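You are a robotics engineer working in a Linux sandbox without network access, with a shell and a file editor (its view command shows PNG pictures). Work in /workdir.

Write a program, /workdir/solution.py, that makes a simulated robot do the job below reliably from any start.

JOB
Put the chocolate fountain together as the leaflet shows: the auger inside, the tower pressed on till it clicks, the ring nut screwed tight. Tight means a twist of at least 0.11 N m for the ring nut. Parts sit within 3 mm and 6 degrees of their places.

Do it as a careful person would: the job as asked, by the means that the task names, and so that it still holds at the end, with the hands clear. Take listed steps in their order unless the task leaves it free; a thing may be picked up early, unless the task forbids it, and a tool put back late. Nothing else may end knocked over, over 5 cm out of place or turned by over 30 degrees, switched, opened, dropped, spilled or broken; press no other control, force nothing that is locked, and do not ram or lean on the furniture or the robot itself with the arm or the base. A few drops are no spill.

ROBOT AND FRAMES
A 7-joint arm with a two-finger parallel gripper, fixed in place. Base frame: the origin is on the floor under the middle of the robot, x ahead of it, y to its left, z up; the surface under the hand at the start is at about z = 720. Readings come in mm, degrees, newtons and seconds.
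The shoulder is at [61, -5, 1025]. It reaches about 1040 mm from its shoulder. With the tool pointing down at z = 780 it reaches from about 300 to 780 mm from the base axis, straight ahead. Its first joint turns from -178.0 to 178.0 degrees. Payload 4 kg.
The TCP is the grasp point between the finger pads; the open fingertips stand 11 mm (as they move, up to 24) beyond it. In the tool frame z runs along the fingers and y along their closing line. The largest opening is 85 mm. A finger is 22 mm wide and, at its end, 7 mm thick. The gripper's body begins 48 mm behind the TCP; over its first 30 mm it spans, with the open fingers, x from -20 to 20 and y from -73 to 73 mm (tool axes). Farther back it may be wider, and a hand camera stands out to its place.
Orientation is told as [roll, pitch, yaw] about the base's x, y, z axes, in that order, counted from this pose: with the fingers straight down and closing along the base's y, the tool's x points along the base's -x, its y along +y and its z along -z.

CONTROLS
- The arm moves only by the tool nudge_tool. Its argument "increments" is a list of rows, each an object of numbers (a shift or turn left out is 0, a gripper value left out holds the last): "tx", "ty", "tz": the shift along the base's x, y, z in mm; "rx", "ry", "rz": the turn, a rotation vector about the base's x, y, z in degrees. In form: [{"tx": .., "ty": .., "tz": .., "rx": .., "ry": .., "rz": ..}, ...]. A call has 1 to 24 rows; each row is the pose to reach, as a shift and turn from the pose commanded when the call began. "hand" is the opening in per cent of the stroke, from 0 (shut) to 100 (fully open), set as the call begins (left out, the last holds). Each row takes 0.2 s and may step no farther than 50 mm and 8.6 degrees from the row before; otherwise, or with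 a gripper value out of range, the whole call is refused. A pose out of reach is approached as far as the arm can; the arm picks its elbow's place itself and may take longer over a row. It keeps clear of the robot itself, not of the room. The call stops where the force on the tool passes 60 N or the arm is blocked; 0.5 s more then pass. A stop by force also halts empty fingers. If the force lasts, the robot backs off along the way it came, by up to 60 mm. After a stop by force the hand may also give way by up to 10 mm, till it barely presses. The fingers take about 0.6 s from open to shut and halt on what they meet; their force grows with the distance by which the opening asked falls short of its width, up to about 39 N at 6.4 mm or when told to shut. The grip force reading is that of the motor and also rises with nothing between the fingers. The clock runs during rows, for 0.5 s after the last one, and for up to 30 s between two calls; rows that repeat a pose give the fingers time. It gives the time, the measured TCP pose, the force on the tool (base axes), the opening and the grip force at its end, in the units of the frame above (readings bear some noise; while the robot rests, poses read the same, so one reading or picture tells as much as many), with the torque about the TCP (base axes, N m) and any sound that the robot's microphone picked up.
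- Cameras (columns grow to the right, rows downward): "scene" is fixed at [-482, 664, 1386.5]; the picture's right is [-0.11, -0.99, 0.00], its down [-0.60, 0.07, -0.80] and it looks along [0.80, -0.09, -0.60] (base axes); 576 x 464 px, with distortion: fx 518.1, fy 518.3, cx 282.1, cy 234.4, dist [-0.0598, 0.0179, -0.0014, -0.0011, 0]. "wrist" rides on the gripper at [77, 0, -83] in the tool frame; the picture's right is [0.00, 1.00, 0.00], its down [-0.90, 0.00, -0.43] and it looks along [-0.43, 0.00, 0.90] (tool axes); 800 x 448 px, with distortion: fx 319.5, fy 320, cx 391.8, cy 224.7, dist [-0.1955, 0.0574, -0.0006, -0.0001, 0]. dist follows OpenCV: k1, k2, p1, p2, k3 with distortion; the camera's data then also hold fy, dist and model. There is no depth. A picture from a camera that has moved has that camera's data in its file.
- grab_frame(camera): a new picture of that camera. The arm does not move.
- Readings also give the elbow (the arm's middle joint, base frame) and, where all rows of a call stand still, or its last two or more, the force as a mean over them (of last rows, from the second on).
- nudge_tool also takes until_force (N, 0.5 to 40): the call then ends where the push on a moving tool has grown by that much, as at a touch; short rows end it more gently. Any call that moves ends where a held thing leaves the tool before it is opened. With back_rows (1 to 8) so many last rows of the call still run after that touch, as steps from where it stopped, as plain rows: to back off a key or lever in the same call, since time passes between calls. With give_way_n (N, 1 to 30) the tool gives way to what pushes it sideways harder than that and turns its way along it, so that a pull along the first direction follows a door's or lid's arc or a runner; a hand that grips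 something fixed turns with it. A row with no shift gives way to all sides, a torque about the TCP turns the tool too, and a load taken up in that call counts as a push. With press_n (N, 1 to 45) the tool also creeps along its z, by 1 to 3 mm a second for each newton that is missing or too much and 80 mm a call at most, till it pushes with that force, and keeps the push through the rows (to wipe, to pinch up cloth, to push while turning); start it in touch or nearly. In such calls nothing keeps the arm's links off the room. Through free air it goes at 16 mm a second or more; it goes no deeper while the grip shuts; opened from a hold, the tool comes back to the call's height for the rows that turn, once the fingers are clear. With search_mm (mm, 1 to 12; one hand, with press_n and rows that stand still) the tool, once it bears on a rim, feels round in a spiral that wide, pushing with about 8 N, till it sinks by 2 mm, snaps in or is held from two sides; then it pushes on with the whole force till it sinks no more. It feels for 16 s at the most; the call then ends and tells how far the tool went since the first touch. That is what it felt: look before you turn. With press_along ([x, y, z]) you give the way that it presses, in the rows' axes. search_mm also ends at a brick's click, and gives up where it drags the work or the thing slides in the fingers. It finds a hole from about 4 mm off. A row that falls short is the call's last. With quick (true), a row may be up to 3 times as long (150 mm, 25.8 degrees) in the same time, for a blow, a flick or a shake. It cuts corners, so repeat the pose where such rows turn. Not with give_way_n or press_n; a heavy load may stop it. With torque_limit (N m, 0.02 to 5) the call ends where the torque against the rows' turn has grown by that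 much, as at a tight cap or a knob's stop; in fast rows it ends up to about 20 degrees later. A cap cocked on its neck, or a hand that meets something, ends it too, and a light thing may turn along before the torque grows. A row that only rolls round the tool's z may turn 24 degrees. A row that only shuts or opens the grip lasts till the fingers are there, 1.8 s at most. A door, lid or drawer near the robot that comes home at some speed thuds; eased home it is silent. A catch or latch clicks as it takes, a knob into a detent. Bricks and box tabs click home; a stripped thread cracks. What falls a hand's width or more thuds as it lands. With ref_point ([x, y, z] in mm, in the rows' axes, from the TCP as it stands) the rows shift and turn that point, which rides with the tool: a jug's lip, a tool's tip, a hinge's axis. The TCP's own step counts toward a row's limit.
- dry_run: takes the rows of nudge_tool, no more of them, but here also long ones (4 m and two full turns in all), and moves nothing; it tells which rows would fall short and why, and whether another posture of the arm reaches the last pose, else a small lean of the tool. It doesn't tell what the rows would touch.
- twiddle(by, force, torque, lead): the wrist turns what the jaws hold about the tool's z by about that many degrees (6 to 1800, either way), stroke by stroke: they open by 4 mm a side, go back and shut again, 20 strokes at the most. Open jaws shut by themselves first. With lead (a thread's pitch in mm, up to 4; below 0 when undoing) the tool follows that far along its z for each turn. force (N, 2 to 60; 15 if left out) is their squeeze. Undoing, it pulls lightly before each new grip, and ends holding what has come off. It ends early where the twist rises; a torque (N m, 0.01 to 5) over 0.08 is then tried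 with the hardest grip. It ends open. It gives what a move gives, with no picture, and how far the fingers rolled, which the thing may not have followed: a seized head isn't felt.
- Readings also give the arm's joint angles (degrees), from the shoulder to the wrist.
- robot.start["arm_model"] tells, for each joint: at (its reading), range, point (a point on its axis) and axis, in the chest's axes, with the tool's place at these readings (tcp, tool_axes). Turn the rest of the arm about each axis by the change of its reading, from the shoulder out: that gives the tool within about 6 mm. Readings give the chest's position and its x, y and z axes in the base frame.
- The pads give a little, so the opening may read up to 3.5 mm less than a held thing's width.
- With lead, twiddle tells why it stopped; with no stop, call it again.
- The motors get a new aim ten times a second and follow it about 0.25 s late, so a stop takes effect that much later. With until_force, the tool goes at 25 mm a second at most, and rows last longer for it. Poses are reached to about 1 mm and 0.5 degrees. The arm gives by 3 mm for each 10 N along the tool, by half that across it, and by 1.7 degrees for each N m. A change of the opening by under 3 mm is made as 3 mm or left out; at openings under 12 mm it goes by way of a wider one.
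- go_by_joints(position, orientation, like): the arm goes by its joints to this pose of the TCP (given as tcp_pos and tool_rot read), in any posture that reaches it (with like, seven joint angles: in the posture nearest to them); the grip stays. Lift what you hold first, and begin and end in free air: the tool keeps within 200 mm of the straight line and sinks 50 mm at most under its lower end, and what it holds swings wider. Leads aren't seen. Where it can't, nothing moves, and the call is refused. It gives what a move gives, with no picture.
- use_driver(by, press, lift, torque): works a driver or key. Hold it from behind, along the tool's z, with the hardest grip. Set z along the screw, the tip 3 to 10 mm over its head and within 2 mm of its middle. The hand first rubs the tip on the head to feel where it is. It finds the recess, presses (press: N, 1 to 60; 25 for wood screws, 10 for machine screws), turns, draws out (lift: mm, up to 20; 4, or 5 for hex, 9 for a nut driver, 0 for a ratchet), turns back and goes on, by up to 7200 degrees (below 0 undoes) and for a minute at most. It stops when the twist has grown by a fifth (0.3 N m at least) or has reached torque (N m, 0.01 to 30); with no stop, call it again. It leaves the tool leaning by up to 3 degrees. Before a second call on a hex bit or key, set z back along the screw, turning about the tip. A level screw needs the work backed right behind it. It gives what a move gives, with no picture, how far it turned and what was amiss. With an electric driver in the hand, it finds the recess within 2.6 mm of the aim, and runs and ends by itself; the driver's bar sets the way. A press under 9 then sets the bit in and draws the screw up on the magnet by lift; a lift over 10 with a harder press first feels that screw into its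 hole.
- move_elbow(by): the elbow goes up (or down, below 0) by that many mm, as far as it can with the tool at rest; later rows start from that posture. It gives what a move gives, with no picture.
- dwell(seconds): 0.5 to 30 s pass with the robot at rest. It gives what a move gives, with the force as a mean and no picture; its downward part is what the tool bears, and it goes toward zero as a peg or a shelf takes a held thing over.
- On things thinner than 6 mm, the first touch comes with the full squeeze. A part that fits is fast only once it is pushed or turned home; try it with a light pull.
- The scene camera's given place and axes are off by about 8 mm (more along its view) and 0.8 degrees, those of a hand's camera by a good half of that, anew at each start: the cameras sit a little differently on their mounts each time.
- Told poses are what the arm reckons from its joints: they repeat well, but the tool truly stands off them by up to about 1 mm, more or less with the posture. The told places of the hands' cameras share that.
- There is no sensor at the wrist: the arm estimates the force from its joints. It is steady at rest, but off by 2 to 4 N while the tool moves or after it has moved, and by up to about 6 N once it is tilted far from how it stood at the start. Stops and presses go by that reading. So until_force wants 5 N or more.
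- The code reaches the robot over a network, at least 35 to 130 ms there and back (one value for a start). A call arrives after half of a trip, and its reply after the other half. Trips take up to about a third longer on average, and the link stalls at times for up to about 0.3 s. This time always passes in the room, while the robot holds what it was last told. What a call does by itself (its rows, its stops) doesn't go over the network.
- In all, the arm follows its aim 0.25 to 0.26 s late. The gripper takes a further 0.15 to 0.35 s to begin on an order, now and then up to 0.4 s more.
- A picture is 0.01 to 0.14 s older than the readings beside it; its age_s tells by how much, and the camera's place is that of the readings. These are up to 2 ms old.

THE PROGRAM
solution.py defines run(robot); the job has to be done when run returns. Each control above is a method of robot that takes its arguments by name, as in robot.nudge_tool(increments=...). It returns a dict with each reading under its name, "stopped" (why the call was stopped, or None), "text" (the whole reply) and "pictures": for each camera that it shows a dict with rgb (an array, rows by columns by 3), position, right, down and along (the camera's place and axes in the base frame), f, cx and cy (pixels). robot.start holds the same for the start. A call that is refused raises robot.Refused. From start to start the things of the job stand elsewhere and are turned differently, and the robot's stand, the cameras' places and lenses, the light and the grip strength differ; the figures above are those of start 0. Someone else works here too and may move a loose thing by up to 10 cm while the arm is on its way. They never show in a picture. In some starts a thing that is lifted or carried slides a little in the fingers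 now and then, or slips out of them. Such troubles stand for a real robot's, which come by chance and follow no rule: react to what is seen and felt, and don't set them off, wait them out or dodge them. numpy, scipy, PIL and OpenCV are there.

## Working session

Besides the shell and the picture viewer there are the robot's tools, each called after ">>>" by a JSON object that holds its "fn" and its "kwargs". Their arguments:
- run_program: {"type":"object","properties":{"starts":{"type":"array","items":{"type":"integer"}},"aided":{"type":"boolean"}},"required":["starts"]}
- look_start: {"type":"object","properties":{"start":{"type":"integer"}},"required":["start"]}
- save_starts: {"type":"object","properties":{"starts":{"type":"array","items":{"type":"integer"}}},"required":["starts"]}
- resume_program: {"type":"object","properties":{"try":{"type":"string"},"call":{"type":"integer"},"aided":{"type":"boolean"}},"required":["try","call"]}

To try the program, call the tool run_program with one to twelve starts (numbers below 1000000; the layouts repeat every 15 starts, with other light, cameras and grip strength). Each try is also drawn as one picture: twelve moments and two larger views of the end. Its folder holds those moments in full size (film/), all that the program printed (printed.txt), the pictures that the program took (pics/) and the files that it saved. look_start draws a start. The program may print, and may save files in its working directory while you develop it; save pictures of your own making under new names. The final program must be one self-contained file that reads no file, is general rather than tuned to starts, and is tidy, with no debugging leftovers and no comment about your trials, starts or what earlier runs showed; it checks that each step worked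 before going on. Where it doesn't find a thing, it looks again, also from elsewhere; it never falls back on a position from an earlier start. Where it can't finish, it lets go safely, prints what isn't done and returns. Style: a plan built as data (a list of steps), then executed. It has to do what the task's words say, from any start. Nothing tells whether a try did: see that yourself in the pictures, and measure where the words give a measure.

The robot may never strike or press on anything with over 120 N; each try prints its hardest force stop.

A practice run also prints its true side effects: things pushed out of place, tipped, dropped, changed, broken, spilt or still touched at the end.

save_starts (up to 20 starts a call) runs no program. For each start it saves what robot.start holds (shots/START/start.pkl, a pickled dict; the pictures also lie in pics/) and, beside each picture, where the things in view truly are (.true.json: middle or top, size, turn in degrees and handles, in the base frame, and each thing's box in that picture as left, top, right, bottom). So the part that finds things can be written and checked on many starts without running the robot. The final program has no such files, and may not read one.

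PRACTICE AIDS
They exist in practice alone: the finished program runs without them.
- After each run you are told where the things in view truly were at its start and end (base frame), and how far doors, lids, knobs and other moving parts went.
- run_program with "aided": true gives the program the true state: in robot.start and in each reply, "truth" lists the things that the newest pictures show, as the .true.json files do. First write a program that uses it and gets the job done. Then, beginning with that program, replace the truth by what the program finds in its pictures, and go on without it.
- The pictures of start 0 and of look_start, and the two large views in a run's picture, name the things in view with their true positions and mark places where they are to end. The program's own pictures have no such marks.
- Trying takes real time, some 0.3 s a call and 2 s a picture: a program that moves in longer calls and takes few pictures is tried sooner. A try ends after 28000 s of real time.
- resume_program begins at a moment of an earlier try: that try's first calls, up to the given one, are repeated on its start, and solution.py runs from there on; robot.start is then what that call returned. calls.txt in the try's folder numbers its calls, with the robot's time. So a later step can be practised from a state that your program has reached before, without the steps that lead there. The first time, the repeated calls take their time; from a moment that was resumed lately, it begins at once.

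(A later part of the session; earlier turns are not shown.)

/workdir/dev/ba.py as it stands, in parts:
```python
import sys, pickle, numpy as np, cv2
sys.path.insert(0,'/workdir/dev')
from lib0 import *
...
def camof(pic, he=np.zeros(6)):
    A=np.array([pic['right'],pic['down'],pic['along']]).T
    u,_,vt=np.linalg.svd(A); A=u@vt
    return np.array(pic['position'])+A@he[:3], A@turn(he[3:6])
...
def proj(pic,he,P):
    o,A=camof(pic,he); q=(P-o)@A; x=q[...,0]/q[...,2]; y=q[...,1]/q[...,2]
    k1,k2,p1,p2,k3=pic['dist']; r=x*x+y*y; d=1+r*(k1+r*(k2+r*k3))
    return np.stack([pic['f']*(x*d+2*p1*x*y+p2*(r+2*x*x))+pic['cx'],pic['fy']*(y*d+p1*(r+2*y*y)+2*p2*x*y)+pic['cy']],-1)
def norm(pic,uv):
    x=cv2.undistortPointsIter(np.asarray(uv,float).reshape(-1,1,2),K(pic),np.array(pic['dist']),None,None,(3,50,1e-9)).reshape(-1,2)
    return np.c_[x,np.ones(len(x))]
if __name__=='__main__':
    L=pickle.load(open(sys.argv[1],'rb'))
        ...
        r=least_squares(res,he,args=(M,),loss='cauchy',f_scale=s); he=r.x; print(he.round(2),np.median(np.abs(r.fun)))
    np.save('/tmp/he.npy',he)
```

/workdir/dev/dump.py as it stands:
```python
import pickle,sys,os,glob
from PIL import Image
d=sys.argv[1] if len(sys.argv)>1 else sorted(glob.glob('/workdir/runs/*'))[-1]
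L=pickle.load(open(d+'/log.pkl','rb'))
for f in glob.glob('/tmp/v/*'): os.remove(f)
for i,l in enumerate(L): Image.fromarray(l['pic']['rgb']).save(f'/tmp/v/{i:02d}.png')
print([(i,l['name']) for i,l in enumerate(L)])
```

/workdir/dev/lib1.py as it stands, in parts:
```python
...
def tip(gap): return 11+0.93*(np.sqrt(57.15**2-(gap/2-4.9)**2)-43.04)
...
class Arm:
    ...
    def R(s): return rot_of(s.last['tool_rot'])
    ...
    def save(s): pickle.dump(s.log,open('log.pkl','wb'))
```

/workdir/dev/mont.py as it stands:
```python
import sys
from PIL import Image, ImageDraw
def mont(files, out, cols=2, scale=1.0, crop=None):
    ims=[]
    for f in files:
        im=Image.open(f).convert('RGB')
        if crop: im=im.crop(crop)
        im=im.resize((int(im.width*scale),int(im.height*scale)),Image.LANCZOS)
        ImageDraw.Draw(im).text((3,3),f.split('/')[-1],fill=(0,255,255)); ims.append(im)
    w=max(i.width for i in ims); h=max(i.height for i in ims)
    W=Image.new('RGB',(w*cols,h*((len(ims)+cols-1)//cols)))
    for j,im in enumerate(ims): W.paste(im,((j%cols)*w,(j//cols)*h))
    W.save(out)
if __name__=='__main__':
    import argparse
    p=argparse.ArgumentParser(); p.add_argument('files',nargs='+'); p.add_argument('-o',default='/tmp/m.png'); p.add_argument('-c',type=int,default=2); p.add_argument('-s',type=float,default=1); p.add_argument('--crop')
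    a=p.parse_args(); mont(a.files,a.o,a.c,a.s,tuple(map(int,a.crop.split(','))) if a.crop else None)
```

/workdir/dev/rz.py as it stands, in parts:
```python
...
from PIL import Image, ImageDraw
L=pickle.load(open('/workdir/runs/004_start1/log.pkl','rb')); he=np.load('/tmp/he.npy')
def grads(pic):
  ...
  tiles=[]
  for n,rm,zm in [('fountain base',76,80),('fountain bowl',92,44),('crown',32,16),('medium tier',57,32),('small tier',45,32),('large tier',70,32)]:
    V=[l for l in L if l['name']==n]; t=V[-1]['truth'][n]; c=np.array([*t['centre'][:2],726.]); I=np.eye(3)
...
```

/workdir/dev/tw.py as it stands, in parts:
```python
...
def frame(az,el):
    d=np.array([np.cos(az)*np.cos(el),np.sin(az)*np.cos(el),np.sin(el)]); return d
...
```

```bash
cd /workdir
mkdir -p dev/src; cat > dev/src/a_base.py <<'EOF'
"""Assembles the chocolate fountain: bowl, auger, tower, three tiers, crown and ring nut.

Every part is a body of revolution. Its outline is fitted to the edges in the wrist camera's pictures,
on the table, in the fingers and on the fountain. Lengths are in mm, angles in degrees, forces in N.
"""
from dataclasses import dataclass
from itertools import product

import cv2
import numpy as np
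from scipy.optimize import least_squares
from scipy.spatial.transform import Rotation


class Trouble(Exception):
    """A step did not go as planned."""


# ---------------------------------------------------------------- geometry

EX, EY, UP = np.eye(3)


def unit(v):
    return v / (np.linalg.norm(v, axis=-1, keepdims=True) + 1e-12)


def turn(vector):
    return Rotation.from_rotvec(np.asarray(vector, float), degrees=True).as_matrix()


def turn_of(matrix):
    return Rotation.from_matrix(matrix).as_rotvec(degrees=True)


def spin(angle, axis=2):
    """The turn about one of the coordinate axes."""
    c, s = np.cos(np.radians(angle)), np.sin(np.radians(angle))
    i, j = (axis + 1) % 3, (axis + 2) % 3
    matrix = np.eye(3)
    matrix[i, i], matrix[i, j], matrix[j, i], matrix[j, j] = c, -s, s, c
    return matrix


def angle_between(a, b):
    return float(np.degrees(np.arccos(np.clip(unit(a) @ unit(b), -1, 1))))


def swing(a, b):
    """The shortest turn that takes direction a to direction b."""
    return turn(unit(np.cross(a, b)) * angle_between(a, b))


def bearing(v):
    return float(np.degrees(np.arctan2(v[1], v[0])))


def wrapped(angle):
    return (angle + 180) % 360 - 180


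def grid(*axes):
    return np.stack(np.meshgrid(*axes, indexing="ij"), -1).reshape(-1, len(axes)).astype(float)


def steps_within(reach, step):
    return np.arange(-int(reach / step), int(reach / step) + 1) * float(step)


class Pose:
    """A rigid placement. A part's pose has its origin in the middle of its foot and z along its axis."""

    def __init__(self, p=(0, 0, 0), R=None):
        self.p = np.array(p, float)
        self.R = np.eye(3) if R is None else np.array(R, float)

    def __matmul__(self, other):
        return Pose(self.p + self.R @ other.p, self.R @ other.R)

    @property
    def axis(self):
        return self.R[:, 2]

    @property
    def tilt(self):
        return angle_between(self.axis, UP)

    def inverse(self):
        return Pose(-self.p @ self.R, self.R.T)

    def outer(self, points):
        return points @ self.R.T + self.p

    def inner(self, points):
        return (points - self.p) @ self.R

    def at(self, height):
        return self.p + height * self.axis

    def shifted(self, by):
        return Pose(self.p + by, self.R)

    def turned(self, rotation, about):
        return Pose(about + rotation @ (self.p - about), rotation @ self.R)
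EOF
cat > dev/src/b_shapes.py <<'EOF'


# ---------------------------------------------------------------- the kit

TABLE_Z = 720.0


class Round:
    """A body of revolution: its half section, the rims and walls that show as edges, and its colour."""

    CELL, BORDER = 0.5, 30

    def __init__(self, section, rims, walls=(), colour="steel", helix=None):
        self.section = np.array(section, float)
        self.rims, self.walls, self.colour, self.helix = rims, walls, colour, helix
        self.radius, self.height = self.section.max(0)
        self.middle = np.array([0, 0, self.height / 2])
        self.reach = float(np.hypot(self.radius, self.height / 2))
        size = np.array([self.height + 2 * self.BORDER, self.radius + self.BORDER]) / self.CELL
        solid = np.zeros(size.astype(int) + 1, np.uint8)
        corners = np.round((self.section + [0, self.BORDER]) / self.CELL * 16).astype(np.int32)
        cv2.fillPoly(solid, [corners], 1, shift=4)
        outside = cv2.distanceTransform(1 - solid, cv2.DIST_L2, 5)
        inside = cv2.distanceTransform(solid, cv2.DIST_L2, 5)
        self.field = (outside - np.maximum(inside - 1, 0)) * self.CELL
        self.skin, self.facing = self._skin()

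    def _skin(self):
        points, normals = [], []
        for a, b in zip(self.section, np.roll(self.section, -1, 0)):
            count = int(np.linalg.norm(b - a) / 9) + 1
            nr, nz = unit(np.array([b[1] - a[1], a[0] - b[0]]))
            for r, z in a + (b - a) * ((np.arange(count) + 0.5) / count)[:, None]:
                if r > 1:
                    around = self._around(min(int(r * 0.6) + 4, 20))
                    points.append(r * around + z * UP)
                    normals.append(nr * around + nz * UP)
        return np.vstack(points), np.vstack(normals)

    @staticmethod
    def _around(count):
        angles = (np.arange(count) + 0.5) * 2 * np.pi / count
        return np.c_[np.cos(angles), np.sin(angles), np.zeros(count)]

    def distance(self, points):
        """Signed distance from the surface, for points in the part's own frame."""
        r, z = np.hypot(points[..., 0], points[..., 1]), points[..., 2]
        near_r = np.minimum(r, self.radius + self.BORDER - 1)
        near_z = np.clip(z, -self.BORDER, self.height + self.BORDER - 1)
        rows, columns = (near_z + self.BORDER) / self.CELL + 0.5, near_r / self.CELL + 0.5
        return self.field[rows.astype(int), columns.astype(int)] + np.hypot(r - near_r, z - near_z)

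    def edges(self, eye, spacing):
        """Points on the rims and on the walls' outlines as seen from eye, with their tangents."""
        points, tangents = [], []
        for r, z in self.rims:
            around = self._around(int(np.clip(2 * np.pi * r / spacing, 14, 240 / spacing)))
            points.append(r * around + z * UP)
            tangents.append(np.cross(UP, around))
        for r0, z0, r1, z1 in self.walls:
            cosine = (r0 + (r1 - r0) * (eye[2] - z0) / (z1 - z0)) / (np.hypot(eye[0], eye[1]) + 1e-6)
            count = int(abs(z1 - z0) / spacing) + 1
            for side in (-1, 1) if abs(cosine) < 0.97 else ():
                out = spin(bearing(eye) + side * np.degrees(np.arccos(cosine)))[:, 0]
                a, b = r0 * out + z0 * UP, r1 * out + z1 * UP
                points.append(a + (b - a) * ((np.arange(count) + 0.5) / count)[:, None])
                tangents.append(np.tile(unit(b - a), (count, 1)))
        if self.helix:
            r, z0, z1, pitch = self.helix
            z = np.arange(z0, z1, spacing * pitch / (2 * np.pi * r))
            angles = 2 * np.pi * (z - z1) / pitch
            around = np.c_[np.cos(angles), np.sin(angles), 0 * z]
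            points.append(r * around + z[:, None] * UP)
            tangents.append(unit(r * np.cross(UP, around) + pitch / (2 * np.pi) * UP))
        return np.vstack(points), np.vstack(tangents)

    def hides(self, points, eye):
        """Which of the points this body hides from eye."""
        rays = unit(eye - points)
        nearest = ((self.middle - points) * rays).sum(1)
        crossing = np.linalg.norm(points + nearest[:, None] * rays - self.middle, axis=1) < self.reach
        hidden = np.zeros(len(points), bool)
        if crossing.any():
            depths = np.maximum(nearest[crossing, None] + steps_within(self.reach, 1.6), 1.0)
            along = points[crossing, None] + depths[..., None] * rays[crossing, None]
            hidden[crossing] = self.distance(along).min(1) < -0.3
        return hidden


def tier_shape(radius, bore):
    collar, bend = bore + 3.75, 0.75 * radius
    section = [(bore, 13), (bore + 2, 11), (bend - 2, 8), (radius - 3, 0), (radius, 0), (radius, 2), (bend, 11),
               (collar, 17), (collar, 27), (bore, 27)]
    return Round(section, [(bore, 27), (collar, 27), (bend, 11), (radius, 2), (bore, 13.5)])


TOWER_STEPS = [(25.5, 0, 6), (23.3, 6, 52), (21.3, 52, 78), (19.3, 78, 104), (17.3, 104, 126), (15.2, 126, 146)]

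SHAPES = {
    "base": Round([(0, 0), (72, 0), (72, 6), (62.5, 50), (60, 52), (20.3, 52), (20.3, 58.5), (18.8, 60), (3.5, 60),
                   (3.5, 74), (0, 74)], [(20.3, 58.5), (62.5, 50)], [(72, 6, 62.5, 50)], "red"),
    "bowl": Round([(21.3, 0), (64, 0), (88, 26.5), (88, 38), (85, 38), (85, 28), (63.2, 3), (21.3, 3)],
                  [(88, 38), (85, 38), (85, 28), (63.2, 3), (21.3, 3)]),
    "auger": Round([(4, 0), (7.5, 0), (7.5, 14), (6, 16), (6, 122), (0, 122), (0, 15), (4, 15)],
                   [(6, 122), (7.5, 0)], [(7.5, 0, 7.5, 14)], "clear", (10.5, 18, 118, 16)),
    "tower": Round([(12, 8), (20.5, 6), (22, 0)] + [(r, z) for r, *ends in TOWER_STEPS for z in ends] + [(12, 146)],
                   [(r, z) for r, _, z in TOWER_STEPS] + [(25.5, 0), (12, 146)],
                   [(r, z0, r, z1) for r, z0, z1 in TOWER_STEPS]),
    "large tier": tier_shape(66, 21.75),
    "medium tier": tier_shape(53, 19.75),
    "small tier": tier_shape(41, 17.75),
    "crown": Round([(16, 0), (27, 0), (28.5, 4), (28.5, 10), (25.5, 10), (24.5, 3), (16, 3)],
                   [(16, 3), (25.5, 10), (28.5, 10)]),
    "ring nut": Round([(16, 0), (20, 0), (20, 22), (16, 22)], [(20, 22), (16, 22), (20, 0), (16, 0)],
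                      [(20, 0, 20, 22)], "black"),
}
EOF
cat > dev/ov.py <<'EOF'
import sys,pickle,glob
sys.path.insert(0,'/workdir/dev')
exec(''.join(open(f'/workdir/dev/src/{n}').read() for n in ('a_base.py','b_shapes.py')))
from ba import proj,camof
from PIL import Image
he=np.load('/tmp/he.npy')
def tile(l,name,pose,k=4,half=None):
    sh=SHAPES[name]; o,A=camof(l['pic'],he); eye=pose.inner(o)
    P,T=sh.edges(eye,4); P=P[~sh.hides(P,eye)]; uv=proj(l['pic'],he,pose.outer(P))
    c=(uv.min(0)+uv.max(0))/2; half=half or (uv.max(0)-uv.min(0)).max()/2+10; k=260/half
    M=np.array([[k,0,260-k*c[0]],[0,k,260-k*c[1]]]); im=cv2.warpAffine(l['pic']['rgb'],M,(520,520),flags=cv2.INTER_CUBIC)
    for u in uv@M[:,:2].T+M[:,2]: cv2.circle(im,tuple(np.round(u).astype(int)),1,(0,80,255),-1)
    return im
if __name__=='__main__':
    L=pickle.load(open('/workdir/runs/004_start1/log.pkl','rb')); L5=pickle.load(open('/workdir/runs/005_start1/log.pkl','rb'))
    T=[tile(L[8],'base',Pose([624.7,220.7,726])),tile(L5[5],'base',Pose([624.7,220.7,726])),tile(L5[5],'large tier',Pose([468,-51.3,726])),
       tile(L[20],'medium tier',Pose([495.1,340.7,726])),tile(L[16],'crown',Pose([440,479.3,726])),tile(L5[5],'auger',Pose([670,70.6,726]))]
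    Image.fromarray(np.vstack([np.hstack(T[:3]),np.hstack(T[3:])])).save('/tmp/m.png')
EOF
python3 dev/ov.py
```

```text
(no output)
```

View /tmp/m.png

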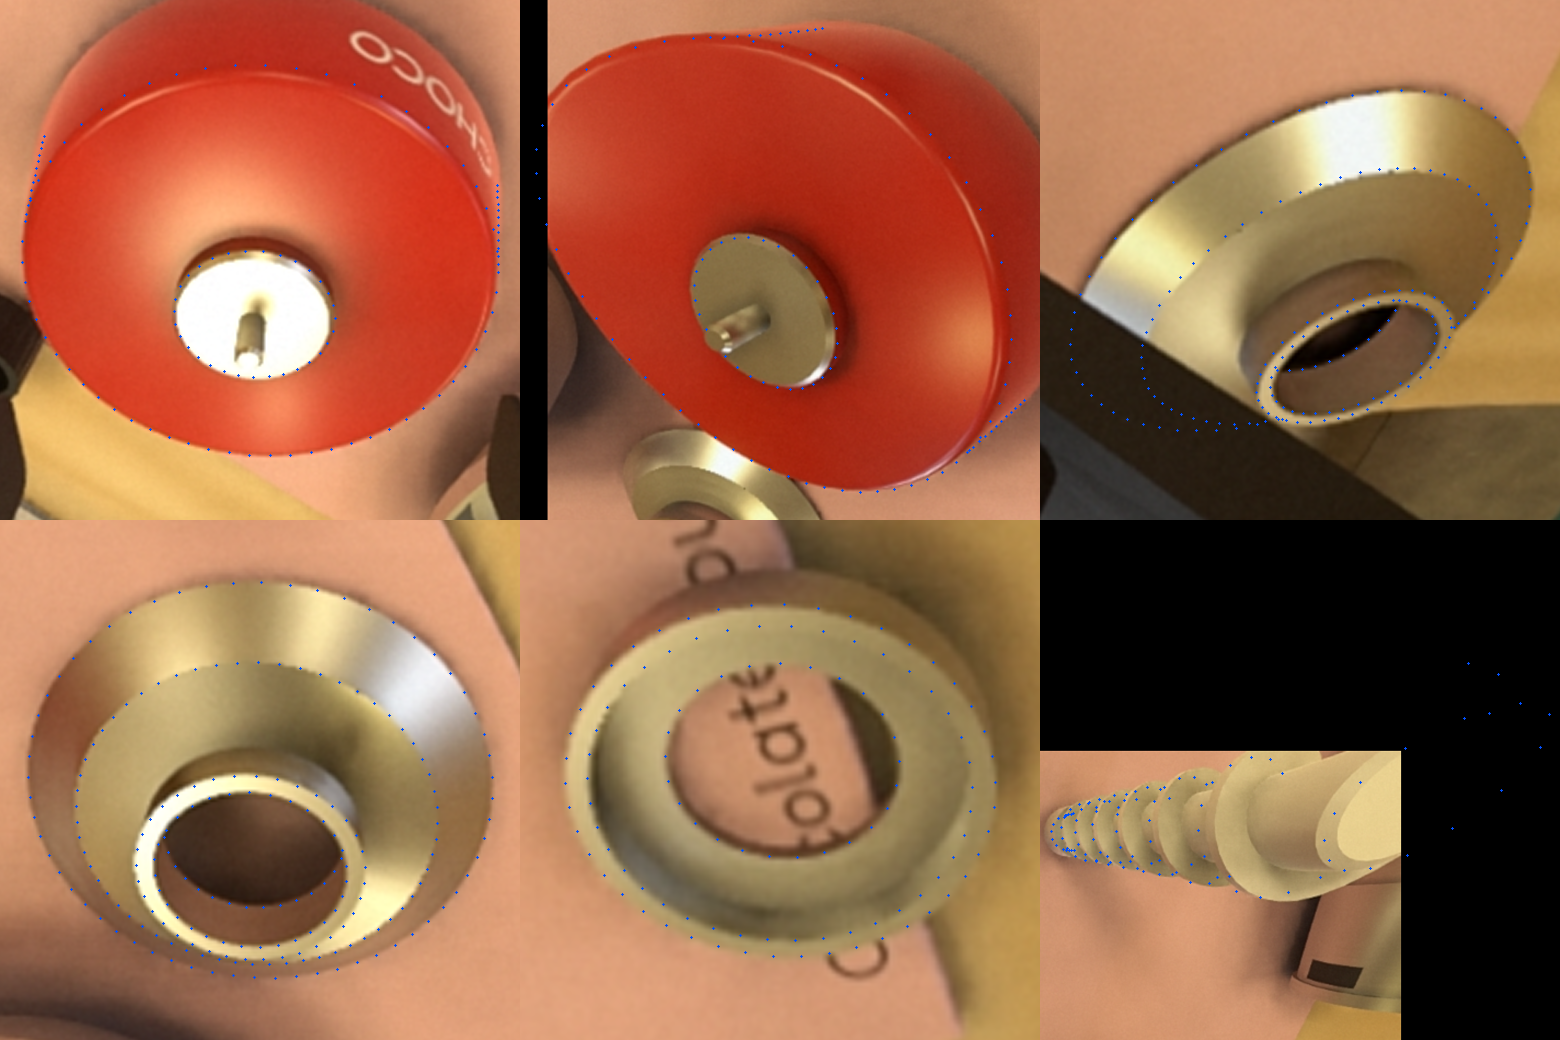

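```bash
cd /workdir; ls; ls dev dev/src runs; cat dev/src/a_base.py; cat dev/src/b_shapes.py
```

```text
dev
pics
runs
shots
solution.py
start0
dev:
ba.py
dump.py
kin_test.py
lib0.py
lib1.py
mont.py
ov.py
rz.py
src
tw.py

dev/src:
a_base.py
b_shapes.py

runs:
002_start1
003_start5
004_start1
005_start1
006_start1
007_start1
008_start1
009_start1
010_start1
011_start1
"""Assembles the chocolate fountain: bowl, auger, tower, three tiers, crown and ring nut.

Every part is a body of revolution. Its outline is fitted to the edges in the wrist camera's pictures,
on the table, in the fingers and on the fountain. Lengths are in mm, angles in degrees, forces in N.
"""
from dataclasses import dataclass
from itertools import product

import cv2
import numpy as np
from scipy.optimize import least_squares
from scipy.spatial.transform import Rotation


class Trouble(Exception):
    """A step did not go as planned."""


# ---------------------------------------------------------------- geometry

EX, EY, UP = np.eye(3)


def unit(v):
    return v / (np.linalg.norm(v, axis=-1, keepdims=True) + 1e-12)


def turn(vector):
    return Rotation.from_rotvec(np.asarray(vector, float), degrees=True).as_matrix()


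def turn_of(matrix):
    return Rotation.from_matrix(matrix).as_rotvec(degrees=True)


def spin(angle, axis=2):
    """The turn about one of the coordinate axes."""
    c, s = np.cos(np.radians(angle)), np.sin(np.radians(angle))
    i, j = (axis + 1) % 3, (axis + 2) % 3
    matrix = np.eye(3)
    matrix[i, i], matrix[i, j], matrix[j, i], matrix[j, j] = c, -s, s, c
    return matrix


def angle_between(a, b):
    return float(np.degrees(np.arccos(np.clip(unit(a) @ unit(b), -1, 1))))


def swing(a, b):
    """The shortest turn that takes direction a to direction b."""
    return turn(unit(np.cross(a, b)) * angle_between(a, b))


def bearing(v):
    return float(np.degrees(np.arctan2(v[1], v[0])))


def wrapped(angle):
    return (angle + 180) % 360 - 180


def grid(*axes):
    return np.stack(np.meshgrid(*axes, indexing="ij"), -1).reshape(-1, len(axes)).astype(float)


def steps_within(reach, step):
    return np.arange(-int(reach / step), int(reach / step) + 1) * float(step)


class Pose:
    """A rigid placement. A part's pose has its origin in the middle of its foot and z along its axis."""

    def __init__(self, p=(0, 0, 0), R=None):
        self.p = np.array(p, float)
        self.R = np.eye(3) if R is None else np.array(R, float)

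    def __matmul__(self, other):
        return Pose(self.p + self.R @ other.p, self.R @ other.R)

    @property
    def axis(self):
        return self.R[:, 2]

    @property
    def tilt(self):
        return angle_between(self.axis, UP)

    def inverse(self):
        return Pose(-self.p @ self.R, self.R.T)

    def outer(self, points):
        return points @ self.R.T + self.p

    def inner(self, points):
        return (points - self.p) @ self.R

    def at(self, height):
        return self.p + height * self.axis

    def shifted(self, by):
        return Pose(self.p + by, self.R)

    def turned(self, rotation, about):
        return Pose(about + rotation @ (self.p - about), rotation @ self.R)


# ---------------------------------------------------------------- the kit

TABLE_Z = 720.0


class Round:
    """A body of revolution: its half section, the rims and walls that show as edges, and its colour."""

    CELL, BORDER = 0.5, 30

    def __init__(self, section, rims, walls=(), colour="steel", helix=None):
        self.section = np.array(section, float)
        self.rims, self.walls, self.colour, self.helix = rims, walls, colour, helix
        self.radius, self.height = self.section.max(0)
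        self.middle = np.array([0, 0, self.height / 2])
        self.reach = float(np.hypot(self.radius, self.height / 2))
        size = np.array([self.height + 2 * self.BORDER, self.radius + self.BORDER]) / self.CELL
        solid = np.zeros(size.astype(int) + 1, np.uint8)
        corners = np.round((self.section + [0, self.BORDER]) / self.CELL * 16).astype(np.int32)
        cv2.fillPoly(solid, [corners], 1, shift=4)
        outside = cv2.distanceTransform(1 - solid, cv2.DIST_L2, 5)
        inside = cv2.distanceTransform(solid, cv2.DIST_L2, 5)
        self.field = (outside - np.maximum(inside - 1, 0)) * self.CELL
        self.skin, self.facing = self._skin()

    def _skin(self):
        points, normals = [], []
        for a, b in zip(self.section, np.roll(self.section, -1, 0)):
            count = int(np.linalg.norm(b - a) / 9) + 1
            nr, nz = unit(np.array([b[1] - a[1], a[0] - b[0]]))
            for r, z in a + (b - a) * ((np.arange(count) + 0.5) / count)[:, None]:
                if r > 1:
                    around = self._around(min(int(r * 0.6) + 4, 20))
                    points.append(r * around + z * UP)
                    normals.append(nr * around + nz * UP)
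        return np.vstack(points), np.vstack(normals)

    @staticmethod
    def _around(count):
        angles = (np.arange(count) + 0.5) * 2 * np.pi / count
        return np.c_[np.cos(angles), np.sin(angles), np.zeros(count)]

    def distance(self, points):
        """Signed distance from the surface, for points in the part's own frame."""
        r, z = np.hypot(points[..., 0], points[..., 1]), points[..., 2]
        near_r = np.minimum(r, self.radius + self.BORDER - 1)
        near_z = np.clip(z, -self.BORDER, self.height + self.BORDER - 1)
        rows, columns = (near_z + self.BORDER) / self.CELL + 0.5, near_r / self.CELL + 0.5
        return self.field[rows.astype(int), columns.astype(int)] + np.hypot(r - near_r, z - near_z)

    def edges(self, eye, spacing):
        """Points on the rims and on the walls' outlines as seen from eye, with their tangents."""
        points, tangents = [], []
        for r, z in self.rims:
            around = self._around(int(np.clip(2 * np.pi * r / spacing, 14, 240 / spacing)))
            points.append(r * around + z * UP)
            tangents.append(np.cross(UP, around))
        for r0, z0, r1, z1 in self.walls:
            cosine = (r0 + (r1 - r0) * (eye[2] - z0) / (z1 - z0)) / (np.hypot(eye[0], eye[1]) + 1e-6)
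            count = int(abs(z1 - z0) / spacing) + 1
            for side in (-1, 1) if abs(cosine) < 0.97 else ():
                out = spin(bearing(eye) + side * np.degrees(np.arccos(cosine)))[:, 0]
                a, b = r0 * out + z0 * UP, r1 * out + z1 * UP
                points.append(a + (b - a) * ((np.arange(count) + 0.5) / count)[:, None])
                tangents.append(np.tile(unit(b - a), (count, 1)))
        if self.helix:
            r, z0, z1, pitch = self.helix
            z = np.arange(z0, z1, spacing * pitch / (2 * np.pi * r))
            angles = 2 * np.pi * (z - z1) / pitch
            around = np.c_[np.cos(angles), np.sin(angles), 0 * z]
            points.append(r * around + z[:, None] * UP)
            tangents.append(unit(r * np.cross(UP, around) + pitch / (2 * np.pi) * UP))
        return np.vstack(points), np.vstack(tangents)

    def hides(self, points, eye):
        """Which of the points this body hides from eye."""
        rays = unit(eye - points)
        nearest = ((self.middle - points) * rays).sum(1)
        crossing = np.linalg.norm(points + nearest[:, None] * rays - self.middle, axis=1) < self.reach
        hidden = np.zeros(len(points), bool)
        if crossing.any():
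            depths = np.maximum(nearest[crossing, None] + steps_within(self.reach, 1.6), 1.0)
            along = points[crossing, None] + depths[..., None] * rays[crossing, None]
            hidden[crossing] = self.distance(along).min(1) < -0.3
        return hidden


def tier_shape(radius, bore):
    collar, bend = bore + 3.75, 0.75 * radius
    section = [(bore, 13), (bore + 2, 11), (bend - 2, 8), (radius - 3, 0), (radius, 0), (radius, 2), (bend, 11),
               (collar, 17), (collar, 27), (bore, 27)]
    return Round(section, [(bore, 27), (collar, 27), (bend, 11), (radius, 2), (bore, 13.5)])


TOWER_STEPS = [(25.5, 0, 6), (23.3, 6, 52), (21.3, 52, 78), (19.3, 78, 104), (17.3, 104, 126), (15.2, 126, 146)]

SHAPES = {
    "base": Round([(0, 0), (72, 0), (72, 6), (62.5, 50), (60, 52), (20.3, 52), (20.3, 58.5), (18.8, 60), (3.5, 60),
                   (3.5, 74), (0, 74)], [(20.3, 58.5), (62.5, 50)], [(72, 6, 62.5, 50)], "red"),
    "bowl": Round([(21.3, 0), (64, 0), (88, 26.5), (88, 38), (85, 38), (85, 28), (63.2, 3), (21.3, 3)],
                  [(88, 38), (85, 38), (85, 28), (63.2, 3), (21.3, 3)]),
    "auger": Round([(4, 0), (7.5, 0), (7.5, 14), (6, 16), (6, 122), (0, 122), (0, 15), (4, 15)],
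                   [(6, 122), (7.5, 0)], [(7.5, 0, 7.5, 14)], "clear", (10.5, 18, 118, 16)),
    "tower": Round([(12, 8), (20.5, 6), (22, 0)] + [(r, z) for r, *ends in TOWER_STEPS for z in ends] + [(12, 146)],
                   [(r, z) for r, _, z in TOWER_STEPS] + [(25.5, 0), (12, 146)],
                   [(r, z0, r, z1) for r, z0, z1 in TOWER_STEPS]),
    "large tier": tier_shape(66, 21.75),
    "medium tier": tier_shape(53, 19.75),
    "small tier": tier_shape(41, 17.75),
    "crown": Round([(16, 0), (27, 0), (28.5, 4), (28.5, 10), (25.5, 10), (24.5, 3), (16, 3)],
                   [(16, 3), (25.5, 10), (28.5, 10)]),
    "ring nut": Round([(16, 0), (20, 0), (20, 22), (16, 22)], [(20, 22), (16, 22), (20, 0), (16, 0)],
                      [(20, 0, 20, 22)], "black"),
}
```

```bash
cd /workdir; cat dev/lib1.py; cat dev/ba.py; cat dev/ov.py; cat dev/mont.py; cat dev/dump.py
```

```text
import numpy as np, cv2, json, pickle
from scipy.spatial.transform import Rotation as Rot
np.set_printoptions(suppress=True,precision=2,linewidth=200)
R0 = np.diag([-1.0, 1.0, -1.0]); Z=np.array([0,0,1.])
def rot_of(rpy): return Rot.from_euler('xyz', rpy, degrees=True).as_matrix() @ R0
def rpy_of(R): return Rot.from_matrix(R @ R0.T).as_euler('xyz', degrees=True)
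def turn(v): return Rot.from_rotvec(np.radians(np.asarray(v,float))).as_matrix()
def Rz(a): return turn([0,0,a])
def Ry(a): return turn([0,a,0])
def wrap(a): return (a+180)%360-180
SH=np.array([60,0,1024.9]); L1,L2,L3=420.8,314.3,309.5
def ik(p,R,sgn=1):
    w=p-L3*R[:,2]-SH; d=np.linalg.norm(w); c=(d*d-L1*L1-L2*L2)/(2*L1*L2)
    if c>1: return None
    q1=np.degrees(np.arctan2(w[1],w[0])); q4=np.arccos(c)
    q2=np.degrees(np.arctan2(np.hypot(w[0],w[1]),w[2])-np.arctan2(L2*np.sin(q4),L1+L2*c)); q4=np.degrees(q4)
    a,b,c=Rot.from_matrix((Rz(q1)@Ry(q2+q4)).T@R@Rz(180)).as_euler('ZYZ',degrees=True)
    if abs(a)>120: a,b,c=a+180,-b,c+180
    return np.array([q1,q2,0,q4,wrap(-a),b,wrap(-c)])
def aim(az, lean, spin=0):
    return turn([0,0,az]) @ turn([0,-lean,0]) @ np.diag([1.,-1,-1]) @ turn([0,0,spin])
def tip(gap): return 11+0.93*(np.sqrt(57.15**2-(gap/2-4.9)**2)-43.04)
CAM_P = np.array([77., 0, -83]); CAM_Z = np.array([-0.4309, 0, 0.9024])
class Arm:
    def __init__(s, robot):
        s.r = robot; s.last = robot.start; s.truth = {}; s.log=[]
        s.note(robot.start)
    def note(s, rep):
        if 'tcp_pos' in rep: s.last = rep
        for t in rep.get('truth') or []: s.truth[t['name']] = t
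        extra=[l for l in rep['text'].split('\n') if l.split(':')[0] not in ('time','tcp_pos','tool_rot','ft_force','torque','finger_gap','grip_force','joint angles','elbow','chest position','chest axes','taken','mean force','stops so far',"joints allow a turn about the tool's z of")]
        extra=[e for e in extra if not e.startswith('stopped in row')]
        if extra: print('     >>',extra)
        return rep
    @property
    def p(s): return np.array(s.last['tcp_pos'], float)
    @property
    def R(s): return rot_of(s.last['tool_rot'])
    @property
    def F(s): return np.array(s.last['ft_force'], float)
    def move(s, p=None, R=None, step=30, astep=6, hold=0, **kw):
        p = s.p if p is None else np.asarray(p, float); R = s.R if R is None else R
        while True:
            d = p - s.p; w = np.degrees(Rot.from_matrix(R @ s.R.T).as_rotvec())
            n = int(max(1, np.ceil(np.linalg.norm(d) / step), np.ceil(np.linalg.norm(w) / astep)))
            rows = [dict(zip(('tx','ty','tz','rx','ry','rz'), map(float, np.r_[d, w] * min(i + 1,n) / n))) for i in range(min(n+hold, 24))]
            rep = s.note(s.r.nudge_tool(increments=rows, **kw))
            if n <= 24 or rep['stopped']: return rep
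    def by(s,d,**kw): return s.move(s.p+np.array(d,float),**kw)
    def hand(s,gap,n=5): return s.note(s.r.nudge_tool(increments=[{}]*n,hand=float(gap/85*100)))
    def dwell(s,t=0.5): return s.note(s.r.dwell(seconds=t))
    def goj(s,p,R):
        q=ik(np.array(p,float),R)
        s.note(s.r.go_by_joints(position=[float(x) for x in p], orientation=[float(x) for x in rpy_of(R)], like=[float(x) for x in q]))
    def show(s, tag=''):
        l = s.last
        print(tag, 't', l['time'], l['tcp_pos'], l['tool_rot'], 'F', l['ft_force'], 'T', l['torque'], 'gap', l['finger_gap'], l['grip_force'], 'J', [round(x) for x in l['joint angles']], (l['stopped'] or '')[:60])
    def pic(s, cam='wrist', name=''):
        pic=s.note(s.r.grab_frame(camera=cam))['pictures'][cam]
        s.log.append(dict(name=name,cam=cam,pic=pic,p=s.p,R=s.R,truth=dict(s.truth),gap=s.last['finger_gap'])); return pic
    def T(s,n):
        t=s.truth[n]; print('   truth',n,t['centre'],'yaw',t['yaw'],'tilt',t['tilt'],t['foot_top_z']); return np.array(t['centre'])
    def save(s): pickle.dump(s.log,open('log.pkl','wb'))
import sys, pickle, numpy as np, cv2
sys.path.insert(0,'/workdir/dev')
from lib0 import *
from scipy.optimize import least_squares
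def camof(pic, he=np.zeros(6)):
    A=np.array([pic['right'],pic['down'],pic['along']]).T
    u,_,vt=np.linalg.svd(A); A=u@vt
    return np.array(pic['position'])+A@he[:3], A@turn(he[3:6])
def K(pic): return np.array([[pic['f'],0,pic['cx']],[0,pic['fy'],pic['cy']],[0,0,1]])
def proj(pic,he,P):
    o,A=camof(pic,he); q=(P-o)@A; x=q[...,0]/q[...,2]; y=q[...,1]/q[...,2]
    k1,k2,p1,p2,k3=pic['dist']; r=x*x+y*y; d=1+r*(k1+r*(k2+r*k3))
    return np.stack([pic['f']*(x*d+2*p1*x*y+p2*(r+2*x*x))+pic['cx'],pic['fy']*(y*d+p1*(r+2*y*y)+2*p2*x*y)+pic['cy']],-1)
def norm(pic,uv):
    x=cv2.undistortPointsIter(np.asarray(uv,float).reshape(-1,1,2),K(pic),np.array(pic['dist']),None,None,(3,50,1e-9)).reshape(-1,2)
    return np.c_[x,np.ones(len(x))]
if __name__=='__main__':
    L=pickle.load(open(sys.argv[1],'rb'))
    for l in L[:6]:
        o,A=camof(l['pic']); print((l['R'].T@(o-l['p'])).round(2),(l['R'].T@A).round(4).tolist())
    sift=cv2.SIFT_create(contrastThreshold=0.02); F=[]
    for l in L:
        g=cv2.cvtColor(l['pic']['rgb'],cv2.COLOR_RGB2GRAY); m=np.full(g.shape,255,np.uint8); m[280:]=0
        kp,de=sift.detectAndCompute(g,m); F.append((norm(l['pic'],[k.pt for k in kp]),de))
    M=[]
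    def res(he,M):
        out=[]
        for i,j,a,b in M:
            o1,A1=camof(L[i]['pic'],he); o2,A2=camof(L[j]['pic'],he)
            d1=a@A1.T; d2=b@A2.T; d1/=np.linalg.norm(d1,axis=1)[:,None]; d2/=np.linalg.norm(d2,axis=1)[:,None]
            t=(o2-o1)/np.linalg.norm(o2-o1); n1=np.cross(t,d1); n2=np.cross(t,d2)
            out.append(320*(n1*d2).sum(1)/np.sqrt((n1**2).sum(1)+(n2**2).sum(1)))
        return np.concatenate(out)
    bf=cv2.BFMatcher()
    for i in range(len(L)):
        for j in range(i):
            if np.linalg.norm(L[i]['pic']['position']-L[j]['pic']['position'])<40: continue
            mm=[m for m,n in bf.knnMatch(F[i][1],F[j][1],k=2) if m.distance<0.7*n.distance]
            if len(mm)<8: continue
            a=F[i][0][[m.queryIdx for m in mm]]; b=F[j][0][[m.trainIdx for m in mm]]
            ok=np.abs(res(np.zeros(6),[(i,j,a,b)]))<10
            if ok.sum()>=8: M.append((i,j,a[ok],b[ok]))
    print(len(M),sum(len(m[2]) for m in M))
    he=np.zeros(6)
    for s in (3,1,.4):
        r=least_squares(res,he,args=(M,),loss='cauchy',f_scale=s); he=r.x; print(he.round(2),np.median(np.abs(r.fun)))
    np.save('/tmp/he.npy',he)
import sys,pickle,glob
sys.path.insert(0,'/workdir/dev')
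exec(''.join(open(f'/workdir/dev/src/{n}').read() for n in ('a_base.py','b_shapes.py')))
from ba import proj,camof
from PIL import Image
he=np.load('/tmp/he.npy')
def tile(l,name,pose,k=4,half=None):
    sh=SHAPES[name]; o,A=camof(l['pic'],he); eye=pose.inner(o)
    P,T=sh.edges(eye,4); P=P[~sh.hides(P,eye)]; uv=proj(l['pic'],he,pose.outer(P))
    c=(uv.min(0)+uv.max(0))/2; half=half or (uv.max(0)-uv.min(0)).max()/2+10; k=260/half
    M=np.array([[k,0,260-k*c[0]],[0,k,260-k*c[1]]]); im=cv2.warpAffine(l['pic']['rgb'],M,(520,520),flags=cv2.INTER_CUBIC)
    for u in uv@M[:,:2].T+M[:,2]: cv2.circle(im,tuple(np.round(u).astype(int)),1,(0,80,255),-1)
    return im
if __name__=='__main__':
    L=pickle.load(open('/workdir/runs/004_start1/log.pkl','rb')); L5=pickle.load(open('/workdir/runs/005_start1/log.pkl','rb'))
    T=[tile(L[8],'base',Pose([624.7,220.7,726])),tile(L5[5],'base',Pose([624.7,220.7,726])),tile(L5[5],'large tier',Pose([468,-51.3,726])),
       tile(L[20],'medium tier',Pose([495.1,340.7,726])),tile(L[16],'crown',Pose([440,479.3,726])),tile(L5[5],'auger',Pose([670,70.6,726]))]
    Image.fromarray(np.vstack([np.hstack(T[:3]),np.hstack(T[3:])])).save('/tmp/m.png')
import sys
from PIL import Image, ImageDraw
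def mont(files, out, cols=2, scale=1.0, crop=None):
    ims=[]
    for f in files:
        im=Image.open(f).convert('RGB')
        if crop: im=im.crop(crop)
        im=im.resize((int(im.width*scale),int(im.height*scale)),Image.LANCZOS)
        ImageDraw.Draw(im).text((3,3),f.split('/')[-1],fill=(0,255,255)); ims.append(im)
    w=max(i.width for i in ims); h=max(i.height for i in ims)
    W=Image.new('RGB',(w*cols,h*((len(ims)+cols-1)//cols)))
    for j,im in enumerate(ims): W.paste(im,((j%cols)*w,(j//cols)*h))
    W.save(out)
if __name__=='__main__':
    import argparse
    p=argparse.ArgumentParser(); p.add_argument('files',nargs='+'); p.add_argument('-o',default='/tmp/m.png'); p.add_argument('-c',type=int,default=2); p.add_argument('-s',type=float,default=1); p.add_argument('--crop')
    a=p.parse_args(); mont(a.files,a.o,a.c,a.s,tuple(map(int,a.crop.split(','))) if a.crop else None)
import pickle,sys,os,glob
from PIL import Image
d=sys.argv[1] if len(sys.argv)>1 else sorted(glob.glob('/workdir/runs/*'))[-1]
L=pickle.load(open(d+'/log.pkl','rb'))
for f in glob.glob('/tmp/v/*'): os.remove(f)
for i,l in enumerate(L): Image.fromarray(l['pic']['rgb']).save(f'/tmp/v/{i:02d}.png')
print([(i,l['name']) for i,l in enumerate(L)])
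```

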